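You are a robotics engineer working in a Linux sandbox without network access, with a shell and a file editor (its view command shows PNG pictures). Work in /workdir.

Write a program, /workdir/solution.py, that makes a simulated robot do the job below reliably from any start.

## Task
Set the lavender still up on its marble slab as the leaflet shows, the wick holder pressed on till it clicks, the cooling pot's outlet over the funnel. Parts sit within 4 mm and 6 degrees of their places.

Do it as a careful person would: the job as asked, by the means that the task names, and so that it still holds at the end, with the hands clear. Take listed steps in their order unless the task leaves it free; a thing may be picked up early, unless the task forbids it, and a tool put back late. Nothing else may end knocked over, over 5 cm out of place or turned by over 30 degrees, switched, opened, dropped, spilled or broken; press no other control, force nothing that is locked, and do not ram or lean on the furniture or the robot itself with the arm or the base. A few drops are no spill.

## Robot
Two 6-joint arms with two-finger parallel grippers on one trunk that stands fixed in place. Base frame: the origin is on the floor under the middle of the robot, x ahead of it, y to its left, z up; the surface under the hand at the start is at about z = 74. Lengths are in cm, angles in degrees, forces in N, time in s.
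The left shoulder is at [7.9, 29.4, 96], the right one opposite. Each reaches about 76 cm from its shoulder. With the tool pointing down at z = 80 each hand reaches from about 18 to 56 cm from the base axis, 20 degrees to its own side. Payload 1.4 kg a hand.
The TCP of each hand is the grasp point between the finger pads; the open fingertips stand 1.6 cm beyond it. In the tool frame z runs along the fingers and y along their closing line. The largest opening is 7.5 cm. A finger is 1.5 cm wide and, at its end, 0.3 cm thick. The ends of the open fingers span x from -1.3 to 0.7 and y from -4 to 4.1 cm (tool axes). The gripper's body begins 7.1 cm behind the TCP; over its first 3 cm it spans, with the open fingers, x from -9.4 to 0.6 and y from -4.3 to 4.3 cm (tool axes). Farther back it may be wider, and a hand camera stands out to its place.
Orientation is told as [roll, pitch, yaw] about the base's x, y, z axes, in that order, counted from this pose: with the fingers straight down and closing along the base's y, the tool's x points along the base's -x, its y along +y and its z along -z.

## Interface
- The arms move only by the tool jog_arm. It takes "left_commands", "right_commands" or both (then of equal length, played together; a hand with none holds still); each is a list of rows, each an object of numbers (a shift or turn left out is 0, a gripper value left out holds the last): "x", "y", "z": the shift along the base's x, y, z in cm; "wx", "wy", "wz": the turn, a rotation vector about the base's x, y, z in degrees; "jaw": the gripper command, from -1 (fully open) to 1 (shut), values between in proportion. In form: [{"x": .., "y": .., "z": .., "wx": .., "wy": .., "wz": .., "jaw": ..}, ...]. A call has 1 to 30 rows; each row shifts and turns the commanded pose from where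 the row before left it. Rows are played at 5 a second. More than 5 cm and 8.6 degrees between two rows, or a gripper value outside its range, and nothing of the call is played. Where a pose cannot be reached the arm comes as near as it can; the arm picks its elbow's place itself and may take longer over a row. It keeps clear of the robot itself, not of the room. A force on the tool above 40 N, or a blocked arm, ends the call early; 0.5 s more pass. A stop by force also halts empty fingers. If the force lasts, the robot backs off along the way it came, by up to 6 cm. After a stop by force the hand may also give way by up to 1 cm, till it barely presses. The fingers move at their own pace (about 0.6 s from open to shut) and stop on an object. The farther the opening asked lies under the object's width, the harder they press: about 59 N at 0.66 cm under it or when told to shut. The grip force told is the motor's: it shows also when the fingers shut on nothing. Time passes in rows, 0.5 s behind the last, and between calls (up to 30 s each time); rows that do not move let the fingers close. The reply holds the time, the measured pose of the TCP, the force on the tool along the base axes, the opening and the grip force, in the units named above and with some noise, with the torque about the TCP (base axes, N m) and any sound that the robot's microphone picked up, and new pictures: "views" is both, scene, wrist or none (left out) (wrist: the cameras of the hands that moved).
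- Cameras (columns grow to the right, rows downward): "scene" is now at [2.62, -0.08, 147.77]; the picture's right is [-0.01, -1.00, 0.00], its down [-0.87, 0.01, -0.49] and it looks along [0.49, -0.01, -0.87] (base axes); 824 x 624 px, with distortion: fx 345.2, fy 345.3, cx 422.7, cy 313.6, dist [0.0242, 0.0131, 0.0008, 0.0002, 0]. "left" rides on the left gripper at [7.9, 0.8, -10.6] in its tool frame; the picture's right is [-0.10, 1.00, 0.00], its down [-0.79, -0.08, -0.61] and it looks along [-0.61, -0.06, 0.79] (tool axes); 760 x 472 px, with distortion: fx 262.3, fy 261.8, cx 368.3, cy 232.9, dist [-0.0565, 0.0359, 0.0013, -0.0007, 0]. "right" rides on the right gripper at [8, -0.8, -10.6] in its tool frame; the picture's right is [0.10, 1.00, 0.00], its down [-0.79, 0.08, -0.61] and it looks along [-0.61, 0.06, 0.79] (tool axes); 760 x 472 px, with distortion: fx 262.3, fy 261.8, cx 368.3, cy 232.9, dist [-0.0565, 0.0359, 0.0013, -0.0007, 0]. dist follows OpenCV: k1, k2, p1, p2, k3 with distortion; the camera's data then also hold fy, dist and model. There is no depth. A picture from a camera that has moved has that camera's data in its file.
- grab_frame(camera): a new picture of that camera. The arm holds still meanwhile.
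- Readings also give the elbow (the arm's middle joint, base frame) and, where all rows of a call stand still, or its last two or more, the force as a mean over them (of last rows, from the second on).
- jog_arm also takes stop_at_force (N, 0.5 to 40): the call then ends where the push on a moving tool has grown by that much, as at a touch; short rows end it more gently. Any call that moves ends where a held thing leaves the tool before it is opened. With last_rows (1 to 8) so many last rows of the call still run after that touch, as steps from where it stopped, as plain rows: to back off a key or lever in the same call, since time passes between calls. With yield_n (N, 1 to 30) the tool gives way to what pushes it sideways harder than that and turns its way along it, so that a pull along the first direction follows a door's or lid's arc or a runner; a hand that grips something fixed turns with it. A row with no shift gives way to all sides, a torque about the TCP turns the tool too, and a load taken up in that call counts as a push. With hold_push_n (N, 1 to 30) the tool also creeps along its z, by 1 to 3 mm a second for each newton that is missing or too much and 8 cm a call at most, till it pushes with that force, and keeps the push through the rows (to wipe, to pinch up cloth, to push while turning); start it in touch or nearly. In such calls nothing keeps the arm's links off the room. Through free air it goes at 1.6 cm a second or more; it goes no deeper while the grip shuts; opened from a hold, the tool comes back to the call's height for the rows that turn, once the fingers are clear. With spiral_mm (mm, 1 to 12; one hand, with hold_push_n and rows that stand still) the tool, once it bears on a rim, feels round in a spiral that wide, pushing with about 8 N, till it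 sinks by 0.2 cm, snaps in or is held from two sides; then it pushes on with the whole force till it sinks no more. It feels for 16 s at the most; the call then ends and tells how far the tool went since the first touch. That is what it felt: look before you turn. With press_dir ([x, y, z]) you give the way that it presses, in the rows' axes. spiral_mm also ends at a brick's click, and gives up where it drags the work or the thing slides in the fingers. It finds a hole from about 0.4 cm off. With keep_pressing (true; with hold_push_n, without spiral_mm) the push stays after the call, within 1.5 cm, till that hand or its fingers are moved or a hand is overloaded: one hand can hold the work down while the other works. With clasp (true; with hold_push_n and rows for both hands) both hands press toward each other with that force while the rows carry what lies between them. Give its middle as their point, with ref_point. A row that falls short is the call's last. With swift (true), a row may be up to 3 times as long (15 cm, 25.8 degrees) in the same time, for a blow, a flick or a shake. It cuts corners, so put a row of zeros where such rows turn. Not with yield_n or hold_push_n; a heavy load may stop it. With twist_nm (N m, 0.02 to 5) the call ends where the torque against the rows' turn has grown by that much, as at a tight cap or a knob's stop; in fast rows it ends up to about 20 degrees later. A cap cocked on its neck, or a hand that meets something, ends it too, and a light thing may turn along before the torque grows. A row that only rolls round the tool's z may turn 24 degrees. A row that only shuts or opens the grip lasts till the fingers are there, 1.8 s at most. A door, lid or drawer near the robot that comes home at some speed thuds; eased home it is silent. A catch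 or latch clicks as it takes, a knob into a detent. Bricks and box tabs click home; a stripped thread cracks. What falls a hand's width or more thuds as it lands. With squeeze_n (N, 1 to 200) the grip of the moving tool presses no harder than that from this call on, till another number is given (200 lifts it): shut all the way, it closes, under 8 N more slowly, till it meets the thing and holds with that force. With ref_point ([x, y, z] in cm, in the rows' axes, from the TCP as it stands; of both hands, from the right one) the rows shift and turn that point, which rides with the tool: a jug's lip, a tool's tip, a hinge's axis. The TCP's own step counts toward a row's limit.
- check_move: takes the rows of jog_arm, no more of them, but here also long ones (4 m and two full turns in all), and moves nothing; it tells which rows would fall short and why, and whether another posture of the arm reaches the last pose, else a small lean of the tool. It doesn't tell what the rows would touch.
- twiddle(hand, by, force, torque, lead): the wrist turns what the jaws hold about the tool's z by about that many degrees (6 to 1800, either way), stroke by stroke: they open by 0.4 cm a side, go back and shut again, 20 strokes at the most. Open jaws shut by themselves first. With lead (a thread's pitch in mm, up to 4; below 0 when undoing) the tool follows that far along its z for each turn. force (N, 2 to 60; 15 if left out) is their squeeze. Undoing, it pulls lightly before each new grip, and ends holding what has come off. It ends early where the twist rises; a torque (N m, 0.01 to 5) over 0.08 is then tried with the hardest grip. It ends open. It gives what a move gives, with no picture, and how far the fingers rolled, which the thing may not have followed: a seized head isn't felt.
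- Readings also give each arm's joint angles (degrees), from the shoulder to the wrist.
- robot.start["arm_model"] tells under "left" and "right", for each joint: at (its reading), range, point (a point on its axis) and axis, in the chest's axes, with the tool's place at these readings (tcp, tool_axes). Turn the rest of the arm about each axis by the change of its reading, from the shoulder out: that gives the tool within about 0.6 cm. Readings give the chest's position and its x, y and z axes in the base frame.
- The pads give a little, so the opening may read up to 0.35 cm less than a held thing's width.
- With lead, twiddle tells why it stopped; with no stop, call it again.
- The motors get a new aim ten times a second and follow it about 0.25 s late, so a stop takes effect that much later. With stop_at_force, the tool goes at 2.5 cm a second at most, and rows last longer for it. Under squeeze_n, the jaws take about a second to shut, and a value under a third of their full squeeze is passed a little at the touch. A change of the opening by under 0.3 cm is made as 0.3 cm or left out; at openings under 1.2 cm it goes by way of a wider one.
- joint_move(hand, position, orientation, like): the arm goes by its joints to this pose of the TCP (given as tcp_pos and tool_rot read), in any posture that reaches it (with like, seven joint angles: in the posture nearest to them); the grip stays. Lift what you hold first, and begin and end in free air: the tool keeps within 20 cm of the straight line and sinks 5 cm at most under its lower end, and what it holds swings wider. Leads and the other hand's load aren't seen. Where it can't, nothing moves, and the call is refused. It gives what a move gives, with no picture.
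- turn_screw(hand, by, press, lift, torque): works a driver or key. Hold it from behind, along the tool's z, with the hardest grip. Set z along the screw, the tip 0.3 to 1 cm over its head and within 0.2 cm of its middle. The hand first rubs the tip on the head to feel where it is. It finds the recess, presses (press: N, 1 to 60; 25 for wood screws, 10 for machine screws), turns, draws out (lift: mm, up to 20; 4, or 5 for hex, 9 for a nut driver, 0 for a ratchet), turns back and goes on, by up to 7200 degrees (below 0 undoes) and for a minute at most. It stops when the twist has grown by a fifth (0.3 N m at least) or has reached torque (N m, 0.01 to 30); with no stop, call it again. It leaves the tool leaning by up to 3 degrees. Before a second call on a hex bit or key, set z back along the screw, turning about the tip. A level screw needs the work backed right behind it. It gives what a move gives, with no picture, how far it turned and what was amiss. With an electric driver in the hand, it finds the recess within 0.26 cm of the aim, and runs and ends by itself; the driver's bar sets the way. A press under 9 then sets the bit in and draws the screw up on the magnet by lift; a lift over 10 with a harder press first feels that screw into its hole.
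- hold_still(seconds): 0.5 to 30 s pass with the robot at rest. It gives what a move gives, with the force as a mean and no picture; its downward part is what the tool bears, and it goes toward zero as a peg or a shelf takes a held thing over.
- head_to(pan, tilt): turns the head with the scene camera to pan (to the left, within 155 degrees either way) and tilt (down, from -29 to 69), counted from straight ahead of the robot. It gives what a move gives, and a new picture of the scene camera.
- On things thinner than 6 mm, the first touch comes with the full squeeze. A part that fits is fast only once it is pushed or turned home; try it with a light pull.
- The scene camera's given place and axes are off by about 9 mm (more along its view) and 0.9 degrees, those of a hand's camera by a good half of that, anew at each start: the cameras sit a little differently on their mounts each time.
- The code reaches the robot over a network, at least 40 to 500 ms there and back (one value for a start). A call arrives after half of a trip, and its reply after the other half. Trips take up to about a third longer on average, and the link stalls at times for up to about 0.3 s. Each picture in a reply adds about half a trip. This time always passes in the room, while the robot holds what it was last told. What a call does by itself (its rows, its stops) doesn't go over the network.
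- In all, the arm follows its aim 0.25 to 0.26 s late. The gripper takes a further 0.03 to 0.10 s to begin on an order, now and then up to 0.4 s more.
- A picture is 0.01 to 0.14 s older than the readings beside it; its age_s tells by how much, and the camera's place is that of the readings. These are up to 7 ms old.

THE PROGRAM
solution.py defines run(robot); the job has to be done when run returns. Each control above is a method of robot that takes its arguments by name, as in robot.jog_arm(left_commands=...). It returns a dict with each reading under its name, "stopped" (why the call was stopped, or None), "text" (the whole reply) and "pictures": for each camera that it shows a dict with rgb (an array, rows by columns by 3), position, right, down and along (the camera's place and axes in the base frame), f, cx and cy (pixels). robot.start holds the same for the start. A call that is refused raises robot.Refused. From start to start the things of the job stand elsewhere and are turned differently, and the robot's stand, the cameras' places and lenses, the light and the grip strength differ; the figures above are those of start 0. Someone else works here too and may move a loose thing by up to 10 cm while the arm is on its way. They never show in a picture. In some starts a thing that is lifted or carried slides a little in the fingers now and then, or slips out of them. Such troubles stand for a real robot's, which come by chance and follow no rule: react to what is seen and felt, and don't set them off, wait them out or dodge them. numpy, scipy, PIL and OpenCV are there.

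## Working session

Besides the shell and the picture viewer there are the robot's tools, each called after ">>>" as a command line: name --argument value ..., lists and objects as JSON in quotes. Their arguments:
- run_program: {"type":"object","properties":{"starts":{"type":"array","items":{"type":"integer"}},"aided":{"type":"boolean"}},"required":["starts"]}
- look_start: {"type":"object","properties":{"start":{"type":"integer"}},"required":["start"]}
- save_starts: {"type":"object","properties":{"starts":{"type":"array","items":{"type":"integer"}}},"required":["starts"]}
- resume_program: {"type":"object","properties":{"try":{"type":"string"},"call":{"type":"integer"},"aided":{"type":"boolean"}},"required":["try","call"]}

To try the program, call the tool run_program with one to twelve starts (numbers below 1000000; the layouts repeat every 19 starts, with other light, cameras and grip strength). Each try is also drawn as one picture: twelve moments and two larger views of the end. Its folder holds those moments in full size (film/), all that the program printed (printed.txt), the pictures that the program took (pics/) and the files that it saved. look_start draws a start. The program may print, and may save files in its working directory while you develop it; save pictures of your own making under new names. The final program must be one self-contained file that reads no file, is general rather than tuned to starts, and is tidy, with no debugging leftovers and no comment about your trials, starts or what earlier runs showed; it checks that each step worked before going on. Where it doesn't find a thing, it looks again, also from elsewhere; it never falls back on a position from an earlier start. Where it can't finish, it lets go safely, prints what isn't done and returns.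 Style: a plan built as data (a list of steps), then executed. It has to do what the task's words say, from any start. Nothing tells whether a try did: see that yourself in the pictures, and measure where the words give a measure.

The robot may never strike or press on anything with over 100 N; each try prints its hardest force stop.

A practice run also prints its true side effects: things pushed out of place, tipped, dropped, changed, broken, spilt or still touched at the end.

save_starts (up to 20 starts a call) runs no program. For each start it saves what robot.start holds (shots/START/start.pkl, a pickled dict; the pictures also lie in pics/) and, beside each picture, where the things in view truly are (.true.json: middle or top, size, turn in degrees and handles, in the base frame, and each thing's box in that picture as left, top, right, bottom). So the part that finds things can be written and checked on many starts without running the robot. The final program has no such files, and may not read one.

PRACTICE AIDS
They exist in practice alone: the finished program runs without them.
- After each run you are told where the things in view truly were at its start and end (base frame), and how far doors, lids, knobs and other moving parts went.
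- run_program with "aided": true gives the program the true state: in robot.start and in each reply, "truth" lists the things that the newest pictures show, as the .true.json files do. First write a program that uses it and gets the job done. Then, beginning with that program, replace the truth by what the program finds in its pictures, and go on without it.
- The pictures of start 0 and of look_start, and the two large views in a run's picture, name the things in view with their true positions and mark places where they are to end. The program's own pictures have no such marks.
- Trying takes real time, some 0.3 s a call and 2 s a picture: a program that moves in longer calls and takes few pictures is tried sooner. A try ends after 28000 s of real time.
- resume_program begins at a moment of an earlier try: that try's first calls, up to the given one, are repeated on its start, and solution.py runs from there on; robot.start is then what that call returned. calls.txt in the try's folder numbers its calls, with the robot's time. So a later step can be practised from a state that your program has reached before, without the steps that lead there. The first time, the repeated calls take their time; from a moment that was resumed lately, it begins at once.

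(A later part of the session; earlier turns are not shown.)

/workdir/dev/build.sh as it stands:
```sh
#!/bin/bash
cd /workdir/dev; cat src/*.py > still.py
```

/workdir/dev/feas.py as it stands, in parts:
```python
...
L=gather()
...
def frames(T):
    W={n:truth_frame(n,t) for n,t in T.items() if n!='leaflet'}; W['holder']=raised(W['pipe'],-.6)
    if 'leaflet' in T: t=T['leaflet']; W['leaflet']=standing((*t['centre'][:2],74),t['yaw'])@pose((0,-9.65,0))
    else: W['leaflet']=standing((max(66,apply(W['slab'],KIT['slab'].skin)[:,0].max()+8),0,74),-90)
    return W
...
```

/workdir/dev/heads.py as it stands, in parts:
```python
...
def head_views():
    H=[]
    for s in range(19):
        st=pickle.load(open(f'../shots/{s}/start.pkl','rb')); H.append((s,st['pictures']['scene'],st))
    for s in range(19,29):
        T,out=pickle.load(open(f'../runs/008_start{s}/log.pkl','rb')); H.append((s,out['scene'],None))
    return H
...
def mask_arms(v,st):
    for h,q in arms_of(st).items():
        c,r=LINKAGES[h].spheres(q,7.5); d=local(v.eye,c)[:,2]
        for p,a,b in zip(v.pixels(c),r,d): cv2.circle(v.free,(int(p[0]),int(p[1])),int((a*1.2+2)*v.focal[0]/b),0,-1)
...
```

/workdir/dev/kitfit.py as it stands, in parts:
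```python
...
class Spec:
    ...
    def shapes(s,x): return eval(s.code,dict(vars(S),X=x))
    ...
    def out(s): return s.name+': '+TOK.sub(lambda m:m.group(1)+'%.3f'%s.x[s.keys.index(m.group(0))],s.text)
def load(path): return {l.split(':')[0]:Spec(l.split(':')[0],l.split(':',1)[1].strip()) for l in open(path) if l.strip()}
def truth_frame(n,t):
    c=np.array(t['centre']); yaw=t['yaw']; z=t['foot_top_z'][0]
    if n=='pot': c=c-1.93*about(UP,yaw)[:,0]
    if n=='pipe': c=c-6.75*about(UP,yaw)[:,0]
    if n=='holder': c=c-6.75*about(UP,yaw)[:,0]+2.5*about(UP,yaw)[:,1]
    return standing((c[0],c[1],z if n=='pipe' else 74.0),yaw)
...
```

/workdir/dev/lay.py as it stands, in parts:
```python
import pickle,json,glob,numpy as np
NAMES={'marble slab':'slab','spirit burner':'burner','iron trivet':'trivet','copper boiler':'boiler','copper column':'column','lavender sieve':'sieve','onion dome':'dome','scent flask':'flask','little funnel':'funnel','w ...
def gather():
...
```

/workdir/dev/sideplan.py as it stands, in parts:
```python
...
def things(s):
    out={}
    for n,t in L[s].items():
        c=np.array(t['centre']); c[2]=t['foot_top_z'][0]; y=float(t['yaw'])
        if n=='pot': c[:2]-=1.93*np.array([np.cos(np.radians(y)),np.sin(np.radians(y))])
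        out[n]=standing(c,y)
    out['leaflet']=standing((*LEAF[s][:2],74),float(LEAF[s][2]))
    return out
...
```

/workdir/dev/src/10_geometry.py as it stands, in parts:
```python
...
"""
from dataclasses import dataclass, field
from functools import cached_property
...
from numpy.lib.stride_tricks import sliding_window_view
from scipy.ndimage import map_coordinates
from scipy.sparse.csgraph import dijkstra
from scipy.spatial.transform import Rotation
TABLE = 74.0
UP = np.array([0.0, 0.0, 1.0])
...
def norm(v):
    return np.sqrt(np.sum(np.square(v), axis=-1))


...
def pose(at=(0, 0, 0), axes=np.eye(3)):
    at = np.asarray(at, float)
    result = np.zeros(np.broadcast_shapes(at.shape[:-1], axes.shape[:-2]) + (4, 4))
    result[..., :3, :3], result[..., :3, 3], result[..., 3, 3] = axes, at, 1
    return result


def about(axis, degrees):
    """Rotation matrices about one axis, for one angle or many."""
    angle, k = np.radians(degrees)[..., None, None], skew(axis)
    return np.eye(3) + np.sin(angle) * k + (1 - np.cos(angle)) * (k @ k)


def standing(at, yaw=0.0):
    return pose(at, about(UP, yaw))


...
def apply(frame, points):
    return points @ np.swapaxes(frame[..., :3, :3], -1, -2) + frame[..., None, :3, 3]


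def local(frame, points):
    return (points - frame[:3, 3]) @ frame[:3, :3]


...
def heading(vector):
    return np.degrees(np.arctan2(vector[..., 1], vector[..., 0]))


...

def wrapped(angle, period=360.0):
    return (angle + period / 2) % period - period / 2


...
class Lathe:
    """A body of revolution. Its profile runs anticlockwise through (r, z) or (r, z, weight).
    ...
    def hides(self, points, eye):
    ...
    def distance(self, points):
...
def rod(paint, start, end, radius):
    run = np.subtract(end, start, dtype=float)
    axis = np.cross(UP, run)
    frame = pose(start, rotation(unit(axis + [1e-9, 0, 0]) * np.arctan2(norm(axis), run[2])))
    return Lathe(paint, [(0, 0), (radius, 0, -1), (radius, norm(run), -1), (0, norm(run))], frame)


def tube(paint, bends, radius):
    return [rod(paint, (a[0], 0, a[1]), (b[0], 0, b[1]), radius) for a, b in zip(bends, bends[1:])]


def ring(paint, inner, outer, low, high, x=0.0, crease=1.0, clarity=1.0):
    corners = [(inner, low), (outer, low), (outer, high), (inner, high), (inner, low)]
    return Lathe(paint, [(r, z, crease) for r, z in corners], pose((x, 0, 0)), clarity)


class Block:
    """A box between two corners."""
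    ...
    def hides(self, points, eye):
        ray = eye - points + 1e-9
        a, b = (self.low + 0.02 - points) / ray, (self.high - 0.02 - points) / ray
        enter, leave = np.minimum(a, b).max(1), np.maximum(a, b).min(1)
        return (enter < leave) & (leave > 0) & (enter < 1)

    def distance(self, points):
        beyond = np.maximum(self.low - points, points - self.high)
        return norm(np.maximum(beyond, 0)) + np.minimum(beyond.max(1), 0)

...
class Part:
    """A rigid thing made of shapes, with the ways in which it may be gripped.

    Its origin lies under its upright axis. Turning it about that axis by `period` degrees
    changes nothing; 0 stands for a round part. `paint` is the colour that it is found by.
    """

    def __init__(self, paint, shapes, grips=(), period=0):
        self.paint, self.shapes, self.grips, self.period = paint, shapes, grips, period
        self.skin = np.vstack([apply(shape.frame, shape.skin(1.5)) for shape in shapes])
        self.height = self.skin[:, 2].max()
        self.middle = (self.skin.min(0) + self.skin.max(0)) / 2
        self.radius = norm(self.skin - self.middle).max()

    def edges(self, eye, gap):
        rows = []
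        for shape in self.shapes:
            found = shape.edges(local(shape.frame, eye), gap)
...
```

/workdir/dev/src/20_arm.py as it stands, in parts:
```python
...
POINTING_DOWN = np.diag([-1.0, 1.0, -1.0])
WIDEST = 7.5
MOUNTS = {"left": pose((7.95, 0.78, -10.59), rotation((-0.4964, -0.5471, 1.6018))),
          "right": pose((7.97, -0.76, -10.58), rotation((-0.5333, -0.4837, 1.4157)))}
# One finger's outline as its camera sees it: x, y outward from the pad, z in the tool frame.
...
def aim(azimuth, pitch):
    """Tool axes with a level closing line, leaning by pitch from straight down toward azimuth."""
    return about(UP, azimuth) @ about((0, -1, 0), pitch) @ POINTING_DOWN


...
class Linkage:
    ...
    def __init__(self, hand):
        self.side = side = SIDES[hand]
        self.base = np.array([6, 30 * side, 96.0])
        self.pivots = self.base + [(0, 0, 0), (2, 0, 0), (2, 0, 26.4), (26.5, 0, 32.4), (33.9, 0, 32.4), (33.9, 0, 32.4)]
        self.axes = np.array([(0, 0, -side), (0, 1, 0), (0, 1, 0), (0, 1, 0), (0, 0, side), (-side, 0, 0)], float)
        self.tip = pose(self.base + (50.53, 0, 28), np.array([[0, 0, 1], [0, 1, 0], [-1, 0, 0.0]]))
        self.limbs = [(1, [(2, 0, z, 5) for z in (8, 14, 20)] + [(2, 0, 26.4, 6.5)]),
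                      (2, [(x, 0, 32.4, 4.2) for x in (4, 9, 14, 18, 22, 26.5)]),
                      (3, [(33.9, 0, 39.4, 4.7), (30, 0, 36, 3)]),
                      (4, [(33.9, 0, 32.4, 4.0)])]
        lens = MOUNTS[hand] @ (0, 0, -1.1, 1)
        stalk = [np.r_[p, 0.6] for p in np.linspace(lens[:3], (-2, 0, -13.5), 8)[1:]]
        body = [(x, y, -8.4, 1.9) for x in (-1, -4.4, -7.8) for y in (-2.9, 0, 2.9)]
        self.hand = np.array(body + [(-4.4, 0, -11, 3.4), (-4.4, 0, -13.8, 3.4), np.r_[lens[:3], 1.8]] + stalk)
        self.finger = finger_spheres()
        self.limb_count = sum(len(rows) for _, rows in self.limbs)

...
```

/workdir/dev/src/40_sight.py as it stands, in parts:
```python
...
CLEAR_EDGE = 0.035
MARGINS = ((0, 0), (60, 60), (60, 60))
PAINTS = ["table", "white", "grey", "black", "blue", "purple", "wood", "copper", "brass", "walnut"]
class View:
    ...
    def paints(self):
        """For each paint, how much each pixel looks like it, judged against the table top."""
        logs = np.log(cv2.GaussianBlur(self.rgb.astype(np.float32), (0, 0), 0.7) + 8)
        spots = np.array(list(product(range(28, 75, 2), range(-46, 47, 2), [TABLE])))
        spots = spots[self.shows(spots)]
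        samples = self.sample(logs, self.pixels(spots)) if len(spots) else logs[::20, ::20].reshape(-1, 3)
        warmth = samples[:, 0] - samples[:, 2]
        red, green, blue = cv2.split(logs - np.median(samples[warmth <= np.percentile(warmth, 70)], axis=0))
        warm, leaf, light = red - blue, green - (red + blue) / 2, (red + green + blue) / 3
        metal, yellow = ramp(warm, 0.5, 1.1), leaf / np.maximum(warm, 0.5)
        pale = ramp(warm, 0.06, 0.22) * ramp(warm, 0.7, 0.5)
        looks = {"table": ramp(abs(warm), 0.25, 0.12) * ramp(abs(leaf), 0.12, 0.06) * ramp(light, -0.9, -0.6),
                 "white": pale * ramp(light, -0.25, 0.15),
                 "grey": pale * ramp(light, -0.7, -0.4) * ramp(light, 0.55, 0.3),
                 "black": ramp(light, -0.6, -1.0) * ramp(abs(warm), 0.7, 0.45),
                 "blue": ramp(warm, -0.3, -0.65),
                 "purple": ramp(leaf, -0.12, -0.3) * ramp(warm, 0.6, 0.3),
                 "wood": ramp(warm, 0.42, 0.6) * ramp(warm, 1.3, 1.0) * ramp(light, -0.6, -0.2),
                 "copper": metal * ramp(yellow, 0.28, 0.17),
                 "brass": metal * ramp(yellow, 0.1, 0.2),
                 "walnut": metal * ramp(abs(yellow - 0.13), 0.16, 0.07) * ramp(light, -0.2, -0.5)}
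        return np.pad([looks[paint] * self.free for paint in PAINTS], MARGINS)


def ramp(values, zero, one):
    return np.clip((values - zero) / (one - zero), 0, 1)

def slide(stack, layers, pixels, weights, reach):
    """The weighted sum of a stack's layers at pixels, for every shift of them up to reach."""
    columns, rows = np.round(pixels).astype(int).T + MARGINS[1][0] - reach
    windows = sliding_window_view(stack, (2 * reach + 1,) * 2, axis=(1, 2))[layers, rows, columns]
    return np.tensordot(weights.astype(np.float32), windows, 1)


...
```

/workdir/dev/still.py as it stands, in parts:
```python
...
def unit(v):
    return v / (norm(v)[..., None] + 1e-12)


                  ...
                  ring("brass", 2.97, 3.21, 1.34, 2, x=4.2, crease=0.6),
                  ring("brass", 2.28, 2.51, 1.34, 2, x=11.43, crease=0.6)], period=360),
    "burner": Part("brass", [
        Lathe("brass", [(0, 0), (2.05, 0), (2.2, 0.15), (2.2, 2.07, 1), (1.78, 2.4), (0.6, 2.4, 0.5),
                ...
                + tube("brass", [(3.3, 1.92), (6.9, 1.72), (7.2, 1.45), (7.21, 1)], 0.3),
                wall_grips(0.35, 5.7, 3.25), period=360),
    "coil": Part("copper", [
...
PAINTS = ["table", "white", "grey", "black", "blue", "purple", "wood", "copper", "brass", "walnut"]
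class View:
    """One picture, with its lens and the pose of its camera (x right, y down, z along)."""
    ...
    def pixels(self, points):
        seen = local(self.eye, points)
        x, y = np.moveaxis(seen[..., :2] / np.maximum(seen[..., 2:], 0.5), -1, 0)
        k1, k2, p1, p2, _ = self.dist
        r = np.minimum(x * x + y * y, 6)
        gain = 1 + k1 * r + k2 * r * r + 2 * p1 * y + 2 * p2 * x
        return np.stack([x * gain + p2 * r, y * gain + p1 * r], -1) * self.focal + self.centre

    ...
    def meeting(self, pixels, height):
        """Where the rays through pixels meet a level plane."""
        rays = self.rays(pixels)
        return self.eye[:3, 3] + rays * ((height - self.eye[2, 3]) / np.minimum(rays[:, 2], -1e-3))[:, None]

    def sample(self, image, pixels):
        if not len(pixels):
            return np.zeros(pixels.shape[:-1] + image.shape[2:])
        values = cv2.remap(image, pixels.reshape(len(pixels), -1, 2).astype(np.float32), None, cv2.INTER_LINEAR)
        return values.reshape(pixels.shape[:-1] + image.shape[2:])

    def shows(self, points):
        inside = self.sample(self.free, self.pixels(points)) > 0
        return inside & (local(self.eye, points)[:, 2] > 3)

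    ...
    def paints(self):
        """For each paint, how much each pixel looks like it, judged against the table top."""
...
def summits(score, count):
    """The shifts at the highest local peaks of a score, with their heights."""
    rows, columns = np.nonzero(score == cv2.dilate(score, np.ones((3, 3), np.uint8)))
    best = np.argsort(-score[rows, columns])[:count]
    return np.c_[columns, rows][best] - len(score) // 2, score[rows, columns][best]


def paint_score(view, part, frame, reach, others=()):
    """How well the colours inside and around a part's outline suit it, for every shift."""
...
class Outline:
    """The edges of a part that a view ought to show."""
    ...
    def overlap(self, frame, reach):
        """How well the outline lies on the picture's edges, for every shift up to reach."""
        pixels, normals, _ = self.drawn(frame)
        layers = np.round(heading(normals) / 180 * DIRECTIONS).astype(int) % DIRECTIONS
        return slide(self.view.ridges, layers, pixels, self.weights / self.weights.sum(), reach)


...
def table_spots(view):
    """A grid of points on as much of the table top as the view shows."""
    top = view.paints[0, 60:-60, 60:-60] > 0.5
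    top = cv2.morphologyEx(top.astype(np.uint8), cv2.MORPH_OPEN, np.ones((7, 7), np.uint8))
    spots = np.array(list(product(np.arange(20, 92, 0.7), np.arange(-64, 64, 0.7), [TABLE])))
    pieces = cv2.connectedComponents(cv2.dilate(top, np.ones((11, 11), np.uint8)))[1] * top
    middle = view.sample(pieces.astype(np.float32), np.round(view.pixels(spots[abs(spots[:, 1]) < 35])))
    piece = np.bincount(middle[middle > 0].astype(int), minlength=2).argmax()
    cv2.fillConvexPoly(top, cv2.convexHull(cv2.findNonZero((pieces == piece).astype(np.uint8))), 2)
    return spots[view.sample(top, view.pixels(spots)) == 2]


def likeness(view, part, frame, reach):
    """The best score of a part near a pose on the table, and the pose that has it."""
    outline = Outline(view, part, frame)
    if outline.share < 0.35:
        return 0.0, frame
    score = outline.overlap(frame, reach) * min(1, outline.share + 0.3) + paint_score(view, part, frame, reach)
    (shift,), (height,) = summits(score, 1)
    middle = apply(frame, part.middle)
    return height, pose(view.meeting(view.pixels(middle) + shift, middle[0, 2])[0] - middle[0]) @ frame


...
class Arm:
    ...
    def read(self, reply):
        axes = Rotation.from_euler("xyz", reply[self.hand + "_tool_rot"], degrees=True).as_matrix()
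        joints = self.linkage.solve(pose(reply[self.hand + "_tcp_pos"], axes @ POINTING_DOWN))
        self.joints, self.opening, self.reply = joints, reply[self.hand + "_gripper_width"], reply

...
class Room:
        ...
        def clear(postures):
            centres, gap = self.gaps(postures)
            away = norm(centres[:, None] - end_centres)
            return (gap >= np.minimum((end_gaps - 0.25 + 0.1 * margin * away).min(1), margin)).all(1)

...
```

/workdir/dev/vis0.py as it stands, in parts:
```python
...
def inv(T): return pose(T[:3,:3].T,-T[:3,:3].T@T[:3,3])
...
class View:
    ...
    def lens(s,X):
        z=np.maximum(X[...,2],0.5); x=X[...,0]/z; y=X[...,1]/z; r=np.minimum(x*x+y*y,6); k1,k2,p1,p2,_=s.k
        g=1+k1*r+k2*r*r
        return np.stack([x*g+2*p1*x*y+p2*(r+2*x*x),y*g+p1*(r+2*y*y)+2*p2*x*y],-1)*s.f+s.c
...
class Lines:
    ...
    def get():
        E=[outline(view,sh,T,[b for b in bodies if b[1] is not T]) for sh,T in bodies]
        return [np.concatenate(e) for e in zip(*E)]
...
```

```bash
cd /workdir/dev; python - <<'E'
import re
p='src/10_geometry.py'; s=open(p).read()
s=s.replace("from scipy.ndimage import map_coordinates\n","from scipy.linalg import block_diag\nfrom scipy.ndimage import map_coordinates\nfrom scipy.optimize import linear_sum_assignment\n")
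s=s.replace("from dataclasses import dataclass, field","from dataclasses import dataclass")
open(p,'w').write(s)
p='src/20_arm.py'; s=open(p).read()
s=s.replace('''        lens = MOUNTS[hand] @ (0, 0, -1.1, 1)
        stalk = [np.r_[p, 0.6] for p in np.linspace(lens[:3], (-2, 0, -13.5), 8)[1:]]
''','''        camera = apply(MOUNTS[hand], np.array(list(product((-0.5, 0.5), (-0.5, 0.5), (-1.55, -0.55)))))
        stalk = np.linspace(camera.mean(0), (-2, 0, -13.5), 8)[1:]
''').replace("np.r_[lens[:3], 1.8]] + stalk)","]\n                             + [(*point, 0.62) for point in np.vstack([camera, stalk])])").replace("3.4), ]","3.4)]")
open(p,'w').write(s)
E
cat > src/30_kit.py <<'E'


# ------------------------------------------------------------------------------------ the kit

@dataclass(frozen=True)
class Grip:
    """A grip across an upright band: its width, and how far down the fingertips reach.

    A pinch on a wall lies `beside` the part's axis by the wall's radius.
    """
    width: float
    tips: float
    beside: float = 0.0
    squeeze: float = 30.0
    steepest: float = 75.0

    @property
    def opening(self):
        return min(self.width + 2.0, WIDEST)

    def tools(self, azimuths, pitches):
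        """Tool poses in the part's frame."""
        axes, tilt = aim(azimuths, pitches), np.radians(pitches)
        height = self.tips + 0.68 * np.cos(tilt) + np.maximum(0.68 * np.sin(tilt), -0.32 * np.sin(tilt))
        return pose(height[..., None] * UP + axes @ ((0, self.beside, 0) - PAD), axes)


def wall_grips(width, tips, radius):
    return [Grip(width, tips, side * radius, squeeze=60, steepest=50) for side in (1, -1)]


KIT = {
    "slab": Part("white", [
        Block("white", (-15.48, -6.78, 0), (15.48, 6.78, 1.34), crease=0.6),
        ring("brass", 2.42, 3.58, 1.34, 2, x=-9.3, crease=0.6),
        ring("brass", 2.97, 3.21, 1.34, 2, x=4.2, crease=0.6),
        ring("brass", 2.28, 2.51, 1.34, 2, x=11.43, crease=0.6),
    ], period=360),
    "burner": Part("brass", [
        Lathe("brass", [(0, 0), (2.05, 0), (2.2, 0.15), (2.2, 2.07, 1), (1.78, 2.4), (0.6, 2.4, 0.5),
                        (0.6, 3.08), (0.48, 3.2, 0.4), (0, 3.2)]),
    ], [Grip(4.4, 1.05)]),
    "wick holder": Part("grey", [
        Lathe("steel", [(0, 0), (1.05, 0), (1.05, 1.3), (0, 1.3)]),
        ring("grey", 0, 1.05, 1.28, 1.3, clarity=0),
        Lathe("white", [(0, 1.3), (0.34, 1.3, 0.3), (0.34, 1.9), (0, 1.9)]),
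    ], [Grip(2.1, 0.35, squeeze=60)]),
    "trivet": Part("black", [
        *(ring("black", 3.85, 4.25, low, low + 0.97, crease=0.15) for low in (0, 4.83)),
        *(Block("black", (3.88, -0.68, 0.97), (4.17, 0.68, 4.83), standing((0, 0, 0), yaw), crease=0)
          for yaw in (45, 135, 225, 315)),
    ], wall_grips(0.42, 4.4, 4.03), period=90),
    "boiler": Part("copper", [
        Lathe("copper", [(0, 0), (3.65, 0), (3.65, 0.72, 0), (4.45, 0.72, 0), (4.98, 2.1), (4.98, 3.1),
                         (4.19, 4.63), (2.93, 5.58, 1), (2.93, 7.4), (2.67, 7.4, 1), (2.56, 7.1),
                         (2.56, 0.7, 0), (0, 0.7)]),
    ], [Grip(5.86, 5.95, squeeze=40)]),
    "column": Part("copper", [
        Lathe("copper", [(1.87, 0, 0), (2.38, 0), (2.38, 1.16, 0), (2.9, 1.16), (2.9, 5.7), (2.65, 5.7, 1),
                         (2.56, 5.4), (2.56, 1.4, 0), (1.87, 1.4, 0), (1.87, 0, 0)]),
    ], [Grip(5.8, 3.7)]),
    "sieve": Part("purple", [
        Lathe("steel", [(0, 0), (2.4, 0), (2.4, 2.8), (0.3, 2.8, 0), (0.3, 4.6, 0), (0.65, 4.6), (0.65, 6), (0, 6)]),
        ring("purple", 0.4, 2.1, 2.8, 2.9, clarity=0),
    ], [Grip(1.3, 4.7)]),
    "dome": Part("copper", [
        Lathe("copper", [(0, 0), (2.39, 0), (2.39, 0.92, 0), (2.87, 0.92, 0), (3.44, 1.9), (3.44, 2.76),
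                         (2.54, 3.93), (1.16, 4.99, 1), (1.16, 6.6), (0.89, 6.6, 0.3), (0.71, 6.4, 1),
                         (0.71, 5, 0), (0, 5)]),
    ], [Grip(2.32, 5.25)]),
    "flask": Part("blue", [
        Lathe("blue", [(0, 0), (2.1, 0), (2.1, 2.39, 0.7), (0.94, 3.52, 0.3), (0.94, 5), (0.72, 5, 0.5),
                       (0.6, 4.85), (0.6, 3, 0), (0, 3)]),
    ], [Grip(1.88, 3.75, squeeze=22)]),
    "funnel": Part("white", [
        Lathe("white", [(0, 0), (0.42, 0), (0.55, 0.22), (0.55, 0.92), (1.8, 2.1, 1), (1.8, 2.9),
                        (1.47, 2.9), (1.47, 2.11, 0.5), (0.15, 1.1), (0, 1.1)]),
    ], [Grip(3.6, 1.7, squeeze=22)]),
    "pedestal": Part("walnut", [
        Lathe("walnut", [(0, 0), (2.8, 0), (2.8, 0.92, 0.7), (1.59, 2.16, 0.3), (1.59, 4.4), (2.8, 5.6, 1),
                         (2.8, 7), (2.24, 7, 0.3), (2.08, 6.8, 0.7), (2.08, 6.41, 0.5), (0, 6.41)]),
    ], [Grip(5.6, 5.4)]),
    "pot": Part("copper", [
        Lathe("copper", [(0, 0), (1.9, 0), (1.9, 0.58, 0), (3.41, 0.58), (3.41, 7.2), (3.52, 7.5), (3.2, 7.5, 1),
                         (3.13, 7.2), (3.13, 1, 0), (0, 1)]),
        *tube("brass", [(3.3, 1.92), (6.9, 1.72), (7.2, 1.45), (7.21, 1)], 0.3),
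    ], wall_grips(0.35, 5.7, 3.25), period=360),
    "coil": Part("copper", [
        Lathe("brass", [(0, 0), (3, 0), (3, 0.31, 0.5), (0, 0.31)]),
        ring("copper", 1.6, 2.45, 0.31, 6.2, clarity=0),
        rod("brass", (0, 0, 6.2), (0, 0, 8.42), 0.48),
        Lathe("brass", [(0, 8.42), (1.14, 8.42), (1.14, 10.5), (0.88, 10.5, 0.3), (0.71, 10.29, 1),
                        (0.71, 9, 0), (0, 9)]),
    ], [Grip(2.28, 8.6)]),
    "pipe": Part("copper", [
        Lathe("brass", [(0, 4.7), (0.57, 4.7), (0.57, 5.88, 0), (1.05, 5.88, 0.3), (1.05, 6.26), (0.78, 6.26, 0),
                        (0.78, 9.5), (0.48, 9.5, 0.5), (0.48, 8.2, 0), (0, 8.2)]),
        Lathe("brass", [(0, 0), (0.57, 0), (0.57, 1.18, 0), (1.05, 1.18, 0.3), (1.05, 1.7), (0, 1.7)],
              pose((13.5, 0, 0))),
        *tube("copper", [(0.3, 7.16), (4.52, 7.9), (10.36, 6.19), (13.11, 4.69), (13.56, 3.78), (13.5, 1.7)], 0.53),
    ], [Grip(1.56, 7.0, squeeze=60), Grip(1.56, 8.15, squeeze=60)], period=360, feet=[(0, 0, 4.7), (13.5, 0, 0)]),
    "thermometer": Part("white", [
        Lathe("steel", [(0, 0), (0.36, 0), (0.36, 1.2, 0), (1.5, 1.2), (1.5, 2.3), (0, 2.3)]),
        Lathe("white", [(0, 2.29), (1.35, 2.29, -1), (1.35, 2.31), (0, 2.31)], clarity=0.5),
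    ], [Grip(3.0, 1.0, squeeze=22)]),
    "pipe rest": Part("wood", [
        Block("wood", (-2.25, -7.02, 0), (15.78, 2.0, 1.76), crease=0.5),
        Lathe("wood", [(0, 1.76), (1.27, 1.76, 0), (1.27, 6.48), (0, 6.48)]),
    ], period=360),
    "leaflet": Part("white", [
        Block("white", (-21, 0, 0.1), (21, 0.3, 30.6), pose(axes=about((1, 0, 0), -29.0))),
        Block("card", (-17, 10, 0), (17, 19.3, 14), clarity=0),
    ], period=360, mark=(0, 3, 5)),
}


@dataclass(frozen=True)
class Step:
    """Puts a part on its seat, a point in the frame of what it stands on, `depth` deep in it.

    On its way down it has to come `over` things of that height. A part with a second foot
    has that `also` in another part. `turn` is its yaw against the slab or other fixed base.
    """
    part: str
    onto: str
    seat: tuple
    depth: float
    over: float = 0.0
    clicks: bool = False
    also: str = ""


PLAN = [
    Step("burner", "slab", (-9.3, 0, 1.36), 0.64),
    Step("wick holder", "burner", (0, 0, 2.4), 0.8, clicks=True),
    Step("trivet", "slab", (-9.3, 0, 1.36), 0.64, over=4.3),
    Step("boiler", "trivet", (0, 0, 5.08), 0.72),
    Step("column", "boiler", (0, 0, 6.24), 1.16),
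    Step("sieve", "column", (0, 0, 1.4), 4.3),
    Step("dome", "column", (0, 0, 4.78), 0.92, over=2.6),
    Step("flask", "slab", (11.43, 0, 1.36), 0.64),
    Step("funnel", "flask", (0, 0, 3.95), 1.05),
    Step("pedestal", "slab", (4.2, 0, 1.36), 0.64),
    Step("pot", "pedestal", (0, 0, 6.42), 0.58),
    Step("coil", "pot", (0, 0, 1.1), 6.4),
    Step("pipe", "dome", (0, 0, 0.72), 1.2, also="coil"),
    Step("thermometer", "pipe", (0, 0, 8.3), 1.2),
]
PIPE_AT_REST = Step("pipe", "pipe rest", (0, 0, 0.6), 1.2)
E
python - <<'E'
p='src/10_geometry.py'; s=open(p).read()
s=s.replace('''    changes nothing; 0 stands for a round part. `paint` is the colour that it is found by.
    """

    def __init__(self, paint, shapes, grips=(), period=0):
        self.paint, self.shapes, self.grips, self.period = paint, shapes, grips, period
''','''    changes nothing; 0 stands for a round part. It is found by its `paint` around the point
    `mark`, and it goes into its seat by its `feet`.
    """

    def __init__(self, paint, shapes, grips=(), period=0, feet=((0, 0, 0),), mark=None):
        self.paint, self.shapes, self.grips, self.period = paint, shapes, grips, period
        self.feet = np.array(feet, float)
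''').replace('''        self.radius = norm(self.skin - self.middle).max()
''','''        self.radius = norm(self.skin - self.middle).max()
        self.mark = np.array(mark or self.middle * (period == 360 and self.radius > 8, period == 360 and self.radius > 8, 1))
''')
s=s.replace("np.array(mark or self.middle * (period == 360 and self.radius > 8, period == 360 and self.radius > 8, 1))","self.middle if mark is None else np.array(mark, float)")
open(p,'w').write(s)
p='src/30_kit.py'; s=open(p).read()
s=s.replace("wall_grips(0.35, 5.7, 3.25), period=360)","wall_grips(0.35, 5.7, 3.25), period=360, mark=(0, 0, 3.8))").replace("]\n, period","], period")
s=s.replace('''    ], period=360),
    "leaflet"''','''    ], period=360, mark=(6.75, -2.5, 1.76)),
    "leaflet"''')
open(p,'w').write(s)
p='src/20_arm.py'; s=open(p).read()
s=s.replace("WIDEST = 7.5\n","WIDEST = 7.5\nPAD = np.array([-0.2, 0, 0.9])\n")
open(p,'w').write(s)
p='lay.py'; s=open(p).read(); s=s.replace("'pipe holder':'holder'","'pipe holder':'pipe rest'"); open(p,'w').write(s)
p='kitfit.py'; s=open(p).read(); s=s.replace("n=='holder'","n=='pipe rest'"); open(p,'w').write(s)
p='feas.py'; s=open(p).read(); s=s.replace("W['holder']","W['pipe rest']"); open(p,'w').write(s)
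E
cat > src/45_find.py <<'E'


# ------------------------------------------------------------------- finding parts on the table

LARGE = ("leaflet", "slab", "pipe rest")
LIKELY = 0.9


def first(row):
    return row[0]


def table_spots(view):
    """A grid of points on as much of the table top as the view shows."""
    top = view.paints[0, 60:-60, 60:-60] > 0.5
    top = cv2.morphologyEx(top.astype(np.uint8), cv2.MORPH_OPEN, np.ones((7, 7), np.uint8))
    spots = np.array(list(product(np.arange(20, 92, 0.7), np.arange(-64, 64, 0.7), [TABLE])))
    spots = spots[view.shows(spots)]
    pieces = cv2.connectedComponents(cv2.dilate(top, np.ones((11, 11), np.uint8)))[1] * top
    middle = view.sample(pieces.astype(np.float32), np.round(view.pixels(spots[abs(spots[:, 1]) < 35])))
    if not middle.any():
        return spots[:0]
    piece = np.bincount(middle[middle > 0].astype(int)).argmax()
    cv2.fillConvexPoly(top, cv2.convexHull(cv2.findNonZero((pieces == piece).astype(np.uint8))), 2)
    return spots[view.sample(top, view.pixels(spots)) == 2]


def likeness(view, part, frame, reach):
    """The best score of a part near a pose on the table, and the pose that has it."""
    outline = Outline(view, part, frame)
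    if outline.share < 0.35:
        return 0.0, frame
    score = outline.overlap(frame, reach) * min(1, outline.share + 0.3) + paint_score(view, part, frame, reach)
    (shift,), (height,) = summits(score, 1)
    mark = apply(frame, part.mark)
    return height, pose(view.meeting(view.pixels(mark) + shift, mark[0, 2])[0] - mark[0]) @ frame


def candidates(view, spots, part, yaws):
    """Likely poses of an upright part on the table, with their scores."""
    if not len(spots):
        return []
    spacing = np.clip(0.55 * part.radius, 2, 10)
    scale = view.focal[0] / np.median(norm(spots - view.eye[:3, 3]))
    paint = view.paints[PAINTS.index(part.paint), 60:-60, 60:-60]
    paint = cv2.GaussianBlur(paint, (0, 0), 0.25 * min(part.radius, 15) * scale + 0.5)
    amounts = view.sample(paint, view.pixels(spots + part.mark[2] * UP))
    seeds = []
    while amounts.max() > 0.2 and len(seeds) < 30:
        seeds.append(spots[amounts.argmax()])
        amounts[norm(spots - seeds[-1]) < 1.5 * spacing] = 0
    pivot, reach = pose(part.mark * (1, 1, 0)), min(int(0.9 * spacing * scale), 60)

    def best(frame, turns, reach):
        turned = frame @ pivot @ standing((0, 0, 0), np.array(turns, float)) @ np.linalg.inv(pivot)
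        return max((likeness(view, part, each, reach) for each in turned), key=first)

    found = sorted((best(pose(seed) @ np.linalg.inv(pivot), yaws, reach) for seed in seeds), key=first)[-8:]
    if part.period:
        sweep = np.arange(0, part.period, 9) if part.radius < 8 else (-8, -4, 0, 4, 8)
        found = [best(frame, sweep, reach // 2 + 1) for _, frame in found[-6:]]
    return [best(frame, (-4, -2, 0, 2, 4) if part.period else (0,), reach // 2 + 1) for _, frame in found]


def survey(view, names, known):
    """The poses of the named parts that stand upright in a view, clear of the known things.

    The large things are found first. The small parts then share the likely places out.
    """
    spots, found = table_spots(view), {}
    eye = view.eye[:3, 3]

    def free(points):
        keep = np.ones(len(points), bool)
        for name, frame in {**known, **found}.items():
            keep &= ~KIT[name].hides(local(frame, points), local(frame, eye))
            keep &= KIT[name].distance(local(frame, points * (1, 1, 0) + (TABLE + 0.7) * UP)) > 0.5
        return keep

    for group in [[name] for name in LARGE if name in names] + [[name for name in names if name not in LARGE]]:
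        places, scores, frames = [], np.zeros((len(group), 8 * len(group))), {}
        spots = spots[free(spots + UP)]
        for row, name in enumerate(group):
            part = KIT[name]
            yaws = np.arange(0, max(part.period, 1), 20 if name in LARGE else 45)
            for score, frame in candidates(view, spots, part, range(-120, -59, 12) if name == "leaflet" else yaws):
                mark = apply(frame, part.mark)
                column = next((k for k, place in enumerate(places) if norm((place - mark)[0, :2]) < 2.8), len(places))
                places += [mark] * (column == len(places))
                if score > max(scores[row, column], LIKELY * (0.6 if name == "leaflet" else 1)) and free(mark)[0]:
                    scores[row, column], frames[row, column] = score, frame
        for row, column in zip(*linear_sum_assignment(-scores)):
            if (row, column) in frames:
                found[group[row]] = frames[row, column]
                found[group[row]+'#']=scores[row, column]
                SC[group[row]]=found.pop(group[row]+'#')
        if "pipe rest" in found and "pipe" not in known:
            known = {**known, "pipe": found["pipe rest"] @ pose(PIPE_AT_REST.seat)}
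    return found
SC={}
E
./build.sh; cat > t.py <<'E'
from heads import *
import time
from multiprocessing import Pool
EH=pickle.load(open('eh.pkl','rb')); H=head_views()
def job(k):
    s,pic,st=H[k]; v=View(pic); W=frames(L[s%19]); mask_arms(v,st); t0=time.time(); out=f'{s:2}'; e0=v.eye.copy(); SC.clear()
    F=survey(v,[n for n in KIT if n!='pipe'],{}); v.eye=EH[s]
    for n in KIT:
        if n=='pipe': continue
        part=KIT[n]
        if n=='leaflet': out+=f' leaf {SC.get(n,0):.2f}'+(f' {F[n][:2,3].round(0)} {heading(F[n][:3,0]):.0f}' if n in F else ''); continue
        sh=Outline(v,part,W[n]).share
        if n not in F: out+=f' {n}:MISS({sh:.1f})'; continue
        G=EH[s]@np.linalg.inv(e0)@F[n]; d=norm(local(EH[s],G[None,:3,3])[0,:2]/local(EH[s],G[None,:3,3])[0,2]-local(EH[s],W[n][None,:3,3])[0,:2]/local(EH[s],W[n][None,:3,3])[0,2])*85
        y=wrapped(heading(G[:3,0])-heading(W[n][:3,0]),part.period) if part.period else 0
        if d>1.2 or abs(y)>7 or SC[n]<1.05: out+=f' {n}:{d:.1f}/{y:.0f}/{SC[n]:.2f}({sh:.1f})'
    return out+f' {time.time()-t0:.0f}s'
with Pool(2) as p:
    for r in p.imap(job,range(0,29)): print(r,flush=True)
E
export OMP_NUM_THREADS=1 OPENBLAS_NUM_THREADS=1; python t.py
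```

```text
 0 trivet:MISS(0.2) sieve:MISS(0.0) leaf 0.80 [67. -4.] -86 7s
 1 funnel:MISS(0.0) pot:72.2/-80/1.14(0.1) thermometer:MISS(0.0) pipe rest:MISS(0.1) leaf 0.79 [68. -3.] -100 9s
 2 pot:0.1/-51/1.40(1.0) leaf 0.86 [75. 20.] -104 7s
 3 pot:0.1/55/1.45(1.0) leaf 0.74 [73. -1.] -86 9s
 4 slab:MISS(0.9) wick holder:22.0/0/0.91(0.2) dome:51.5/0/1.09(1.0) flask:MISS(0.0) funnel:MISS(0.0) pedestal:MISS(0.9) pot:63.3/-108/1.21(1.0) thermometer:54.4/0/0.94(0.0) pipe rest:MISS(0.4) leaf 0.76 [31. -4.] -96 6s
 5 boiler:MISS(0.0) sieve:MISS(0.2) dome:73.9/0/0.97(0.0) pot:0.1/34/1.39(1.0) leaf 0.58 [ 95. -56.] -90 7s
 6 column:13.3/0/1.16(1.0) funnel:MISS(0.0) pedestal:85.1/0/1.05(0.3) pot:0.2/175/1.37(0.9) coil:MISS(0.3) pipe rest:MISS(0.0) leaf 0.86 [75.  1.] -98 6s
 7 pot:0.0/-82/1.43(1.0) leaf 0.78 [65. -1.] -94 10s
 8 burner:MISS(0.0) wick holder:MISS(0.0) column:31.1/0/1.37(0.0) dome:69.6/0/1.03(0.0) pedestal:MISS(1.0) pot:0.1/-117/1.46(1.0) leaf 0.73 [66. 11.] -100 7s
 9 pot:0.1/-47/1.47(1.0) leaf 0.78 [69. -8.] -84 8s
10 leaf 0.82 [72. -7.] -90 8s
11 column:65.7/0/1.16(1.0) funnel:MISS(0.0) pedestal:82.7/0/0.97(1.0) pot:21.2/100/0.96(0.3) coil:MISS(0.0) pipe rest:MISS(0.0) leaf 0.74 [73. -6.] -78 8s
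12 slab:MISS(0.9) boiler:MISS(0.2) column:51.8/0/1.35(0.9) sieve:MISS(0.2) dome:MISS(0.0) flask:MISS(1.0) funnel:MISS(1.0) pedestal:MISS(0.8) pot:0.1/41/1.39(1.0) thermometer:36.1/0/0.94(0.2) pipe rest:MISS(0.2) leaf 0.67 [32. 10.] -96 3s
13 leaf 0.74 [75. -2.] -82 7s
14 pedestal:MISS(0.2) coil:MISS(0.0) thermometer:25.0/0/0.99(0.0) pipe rest:MISS(0.3) leaf 0.87 [ 79. -20.] -98 8s
15 leaf 0.86 [60.  8.] -104 7s
16 slab:MISS(0.8) column:50.3/0/1.04(1.0) funnel:MISS(0.0) pedestal:1.4/0/1.00(0.5) pot:0.3/155/1.04(0.2) coil:MISS(0.2) thermometer:MISS(0.0) pipe rest:MISS(0.0) leaf 0.73 [ 37. -21.] -90 8s
17 flask:MISS(0.0) pot:59.5/2/1.16(1.0) coil:25.0/0/0.91(0.3) thermometer:MISS(0.0) pipe rest:MISS(0.1) leaf 0.66 [88.  4.] -90 6s
18 leaf 0.69 [75. -9.] -84 10s
19 leaf 0.82 [66. -3.] -84 9s
20 leaf 0.73 [66.  0.] -100 9s
21 leaf 0.90 [73. 19.] -104 9s
22 pot:0.3/45/1.42(1.0) leaf 0.68 [69. -1.] -86 8s
23 leaf 0.88 [61. -0.] -100 9s
24 leaf 0.69 [69. -8.] -82 8s
25 leaf 0.79 [73. -0.] -98 9s
26 pot:0.2/-73/1.38(1.0) leaf 0.79 [64. -3.] -90 10s
27 leaf 0.81 [67. 10.] -104 10s
28 leaf 0.74 [66. -6.] -86 9s
```

```bash
cd /workdir/dev; python - <<'E'
p='src/45_find.py'; s=open(p).read()
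s=s.replace('LARGE = ("leaflet", "slab", "pipe rest")\nLIKELY = 0.9','LARGE = ("slab", "leaflet", "pipe rest")\nLIKELY = 0.95\nSPOUT = np.linspace((3.9, 0, 1.88), (7.0, 0, 1.72), 12)')
s=s.replace('''        sweep = np.arange(0, part.period, 9) if part.radius < 8 else (-8, -4, 0, 4, 8)
        found = [best(frame, sweep, reach // 2 + 1) for _, frame in found[-6:]]
''','''        found = [best(frame, (-8, -4, 0, 4, 8), reach // 2 + 1) for _, frame in found]
''')
s=s.replace("np.arange(0, max(part.period, 1), 20 if name in LARGE else 45)",'np.arange(0, max(part.period, 1), 120 if name == "pot" else 20)')
s=s.replace('''def survey(view''','''def spout_found(view, pot):
    """The pot's pose turned to where brass sticks out of it, and how plainly that shows."""
    frames = pot @ standing((0, 0, 0), np.arange(0, 360, 2.0))
    points = apply(frames, SPOUT).reshape(-1, 3)
    hidden = KIT["pot"].shapes[0].hides(local(pot, points), local(pot, view.eye[:3, 3])) | ~view.shows(points)
    brass = view.sample(view.paints[PAINTS.index("brass"), 60:-60, 60:-60], view.pixels(points))
    score = np.where(hidden, 0, brass - 0.25).reshape(len(frames), -1).mean(1)
    score = gaussian_filter1d(score, 1.5, mode="wrap")
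    return frames[score.argmax()], score.max()


def survey(view''')
s=s.replace('''            known = {**known, "pipe": found["pipe rest"] @ pose(PIPE_AT_REST.seat)}
''','''            known = {**known, "pipe": found["pipe rest"] @ pose(PIPE_AT_REST.seat)}
    if "pot" in found:
        found["pot"],SC['sp'] = spout_found(view, found["pot"])
''')
open(p,'w').write(s)
p='src/10_geometry.py'; s=open(p).read()
s=s.replace("import map_coordinates","import gaussian_filter1d, map_coordinates"); open(p,'w').write(s)
s=open('t.py').read().replace("if d>1.2 or","if n=='pot': out+=f' spout {SC[\"sp\"]:.2f}/{y:.0f}'\n        if d>1.2 or").replace("range(0,29)","[2,3,4,7,9,10,12,13,15,18]+list(range(19,29))"); open('t.py','w').write(s)
E
./build.sh; export OMP_NUM_THREADS=1 OPENBLAS_NUM_THREADS=1; python t.py
```

```text
 2 trivet:0.0/34/1.02(1.0) spout 0.00/-84 pot:0.1/-84/1.40(1.0) leaf 0.86 [75. 20.] -104 7s
 3 spout 0.03/1 leaf 0.74 [73. -1.] -86 8s
 4 wick holder:MISS(0.2) flask:MISS(0.0) funnel:MISS(0.0) spout 0.13/1 thermometer:MISS(0.0) pipe rest:MISS(0.4) leaf 0.62 [57.  1.] -100 6s
 7 spout 0.15/-0 leaf 0.83 [65. -1.] -94 8s
 9 spout 0.15/1 leaf 0.78 [69. -8.] -84 9s
10 spout 0.25/4 leaf 0.82 [72. -7.] -90 8s
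12 boiler:MISS(0.2) sieve:MISS(0.2) dome:MISS(0.0) spout -0.02/38 pot:0.2/38/1.36(1.0) thermometer:MISS(0.2) pipe rest:MISS(0.2) leaf 0.00 4s
13 spout 0.16/-1 leaf 0.74 [75. -2.] -82 8s
15 spout 0.02/-1 leaf 0.86 [60.  8.] -104 9s
18 spout 0.25/-2 leaf 0.69 [75. -9.] -84 7s
19 spout 0.00/-131 pot:0.2/-131/1.38(1.0) leaf 0.82 [66. -3.] -84 7s
20 spout 0.50/1 leaf 0.74 [66. -0.] -100 6s
21 spout 0.38/-0 leaf 0.90 [73. 19.] -104 7s
22 spout 0.00/41 pot:0.3/41/1.42(1.0) leaf 0.68 [69. -1.] -86 6s
23 spout 0.11/-1 leaf 0.88 [61. -0.] -100 8s
24 spout 0.15/2 leaf 0.69 [69. -7.] -82 7s
25 trivet:0.1/-18/1.07(1.0) spout 0.36/0 leaf 0.79 [73. -0.] -98 8s
26 spout 0.06/2 leaf 0.79 [64. -3.] -90 9s
27 spout 0.43/1 leaf 0.81 [67. 10.] -104 9s
28 spout 0.00/-67 pot:0.1/-67/1.45(1.0) leaf 0.74 [66. -6.] -86 9s
```

```bash
cd /workdir/dev; python - <<'E'
import re
p='src/45_find.py'; s=open(p).read()
s=s.replace('SPOUT = np.linspace((3.9, 0, 1.88), (7.0, 0, 1.72), 12)','''# What tells the yaw of a nearly round part: a line along its spout or post, and the gap to the free space beside it.
FINS = {"pot": (np.linspace((3.9, 0, 1.88), (7.0, 0, 1.72), 12), 0.85),
        "trivet": (np.linspace((2.85, 2.85, 1.3), (2.85, 2.85, 4.5), 12), 1.3)}''')
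a=s.index('def spout_found'); b=s.index('def survey')
s=s[:a]+'''def turned_right(view, name, frame):
    """A part's pose turned to where its spout or posts stand out from the table, and how plainly."""
    part, (line, gap), eye = KIT[name], FINS[name], view.eye[:3, 3]
    frames = frame @ standing((0, 0, 0), np.arange(0, 360, 2.0))
    points = apply(frames, line)
    across = gap * unit(np.cross(points[:, -1:] - points[:, :1], points - eye))
    on, left, right = (view.sample(view.paint("table"), view.pixels(points + k * across)) for k in (0, 1, -1))
    points = points.reshape(-1, 3)
    seen = view.shows(points) & ~part.shapes[0].hides(local(frame, points), local(frame, eye))
    score = (((left + right) / 4 + np.minimum(left, right) / 2 - on - 0.15) * seen.reshape(on.shape)).mean(1)
    score = gaussian_filter1d(score.reshape(-1, part.period // 2).mean(0), 1.5, mode="wrap")
    return frames[score.argmax()], score.max()


'''+s[b:]
s=s.replace('''    if "pot" in found:
        found["pot"],SC['sp'] = spout_found(view, found["pot"])
''','''    for name in found.keys() & FINS.keys():
        found[name],SC['sp'+name] = turned_right(view, name, found[name])
''')
s=s.replace('view.paints[0, 60:-60, 60:-60]','view.paint("table")').replace('''    paint = view.paints[PAINTS.index(part.paint), 60:-60, 60:-60]
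    paint = cv2.GaussianBlur(paint, (0, 0),''','''    paint = cv2.GaussianBlur(view.paint(part.paint), (0, 0),''')
s=s.replace('np.arange(0, max(part.period, 1), 120 if name == "pot" else 20)','np.arange(0, max(part.period, 1), 20 if name in LARGE else part.period / 3 or 1)')
open(p,'w').write(s)
p='src/40_sight.py'; s=open(p).read()
s=s.replace('''        return np.pad([looks[paint] * self.free for paint in PAINTS], MARGINS)
''','''        return np.pad([looks[paint] * self.free for paint in PAINTS], MARGINS)

    def paint(self, name):
        return self.paints[PAINTS.index(name), REACH:-REACH, REACH:-REACH]
''').replace("MARGINS = ((0, 0), (60, 60), (60, 60))","REACH = 60\nMARGINS = ((0, 0), (REACH, REACH), (REACH, REACH))").replace("MARGINS[1][0]","REACH")
open(p,'w').write(s)
s=open('t.py').read().replace("if n=='pot': out+=f' spout {SC[\"sp\"]:.2f}/{y:.0f}'","if n in FINS: out+=f' {n} {SC[\"sp\"+n]:.2f}/{y:.0f}'"); open('t.py','w').write(s)
E
sed -i 's/min(int(0.9 \* spacing \* scale), 60)/min(int(0.9 * spacing * scale), REACH)/' src/45_find.py
./build.sh; export OMP_NUM_THREADS=1 OPENBLAS_NUM_THREADS=1; python t.py
```

```text
 2 trivet 0.40/2 pot 0.37/0 leaf 0.86 [75. 20.] -104 6s
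 3 trivet 0.40/-3 pot 0.29/3 leaf 0.74 [73. -1.] -86 8s
 4 wick holder:MISS(0.2) trivet 0.20/-2 flask:MISS(0.0) funnel:MISS(0.0) pot 0.21/1 thermometer:MISS(0.0) pipe rest:MISS(0.4) leaf 0.62 [57.  1.] -100 5s
 7 trivet 0.19/3 pot 0.22/-2 leaf 0.83 [65. -1.] -94 8s
 9 trivet 0.44/-0 pot 0.08/1 leaf 0.78 [69. -8.] -84 7s
10 trivet 0.20/0 pot 0.32/2 leaf 0.82 [72. -7.] -90 7s
12 trivet 0.09/1 boiler:MISS(0.2) sieve:MISS(0.2) dome:MISS(0.0) pot 0.16/0 thermometer:MISS(0.2) pipe rest:MISS(0.2) leaf 0.00 3s
13 trivet 0.26/-1 pot 0.51/1 leaf 0.74 [75. -2.] -82 6s
15 trivet 0.07/3 pot 0.18/1 leaf 0.86 [60.  8.] -104 7s
18 trivet 0.39/-1 pot 0.29/-0 leaf 0.69 [75. -9.] -84 6s
19 trivet 0.24/0 pot 0.23/1 leaf 0.82 [66. -3.] -84 9s
20 trivet 0.33/4 pot 0.19/1 leaf 0.74 [66. -0.] -100 7s
21 trivet 0.19/4 pot 0.35/-0 leaf 0.90 [73. 19.] -104 6s
22 trivet 0.16/1 pot 0.23/1 leaf 0.68 [69. -1.] -86 7s
23 trivet 0.45/-0 pot 0.42/-1 leaf 0.88 [61. -0.] -100 6s
24 trivet 0.49/3 pot 0.13/2 leaf 0.69 [69. -7.] -82 8s
25 trivet 0.19/-2 pot 0.18/0 leaf 0.79 [73. -0.] -98 8s
26 trivet 0.38/-1 pot 0.40/-0 leaf 0.79 [64. -3.] -90 9s
27 trivet 0.32/-2 pot 0.33/-1 leaf 0.81 [67. 10.] -104 8s
28 trivet 0.35/0 pot 0.11/-1 leaf 0.74 [66. -6.] -86 9s
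```

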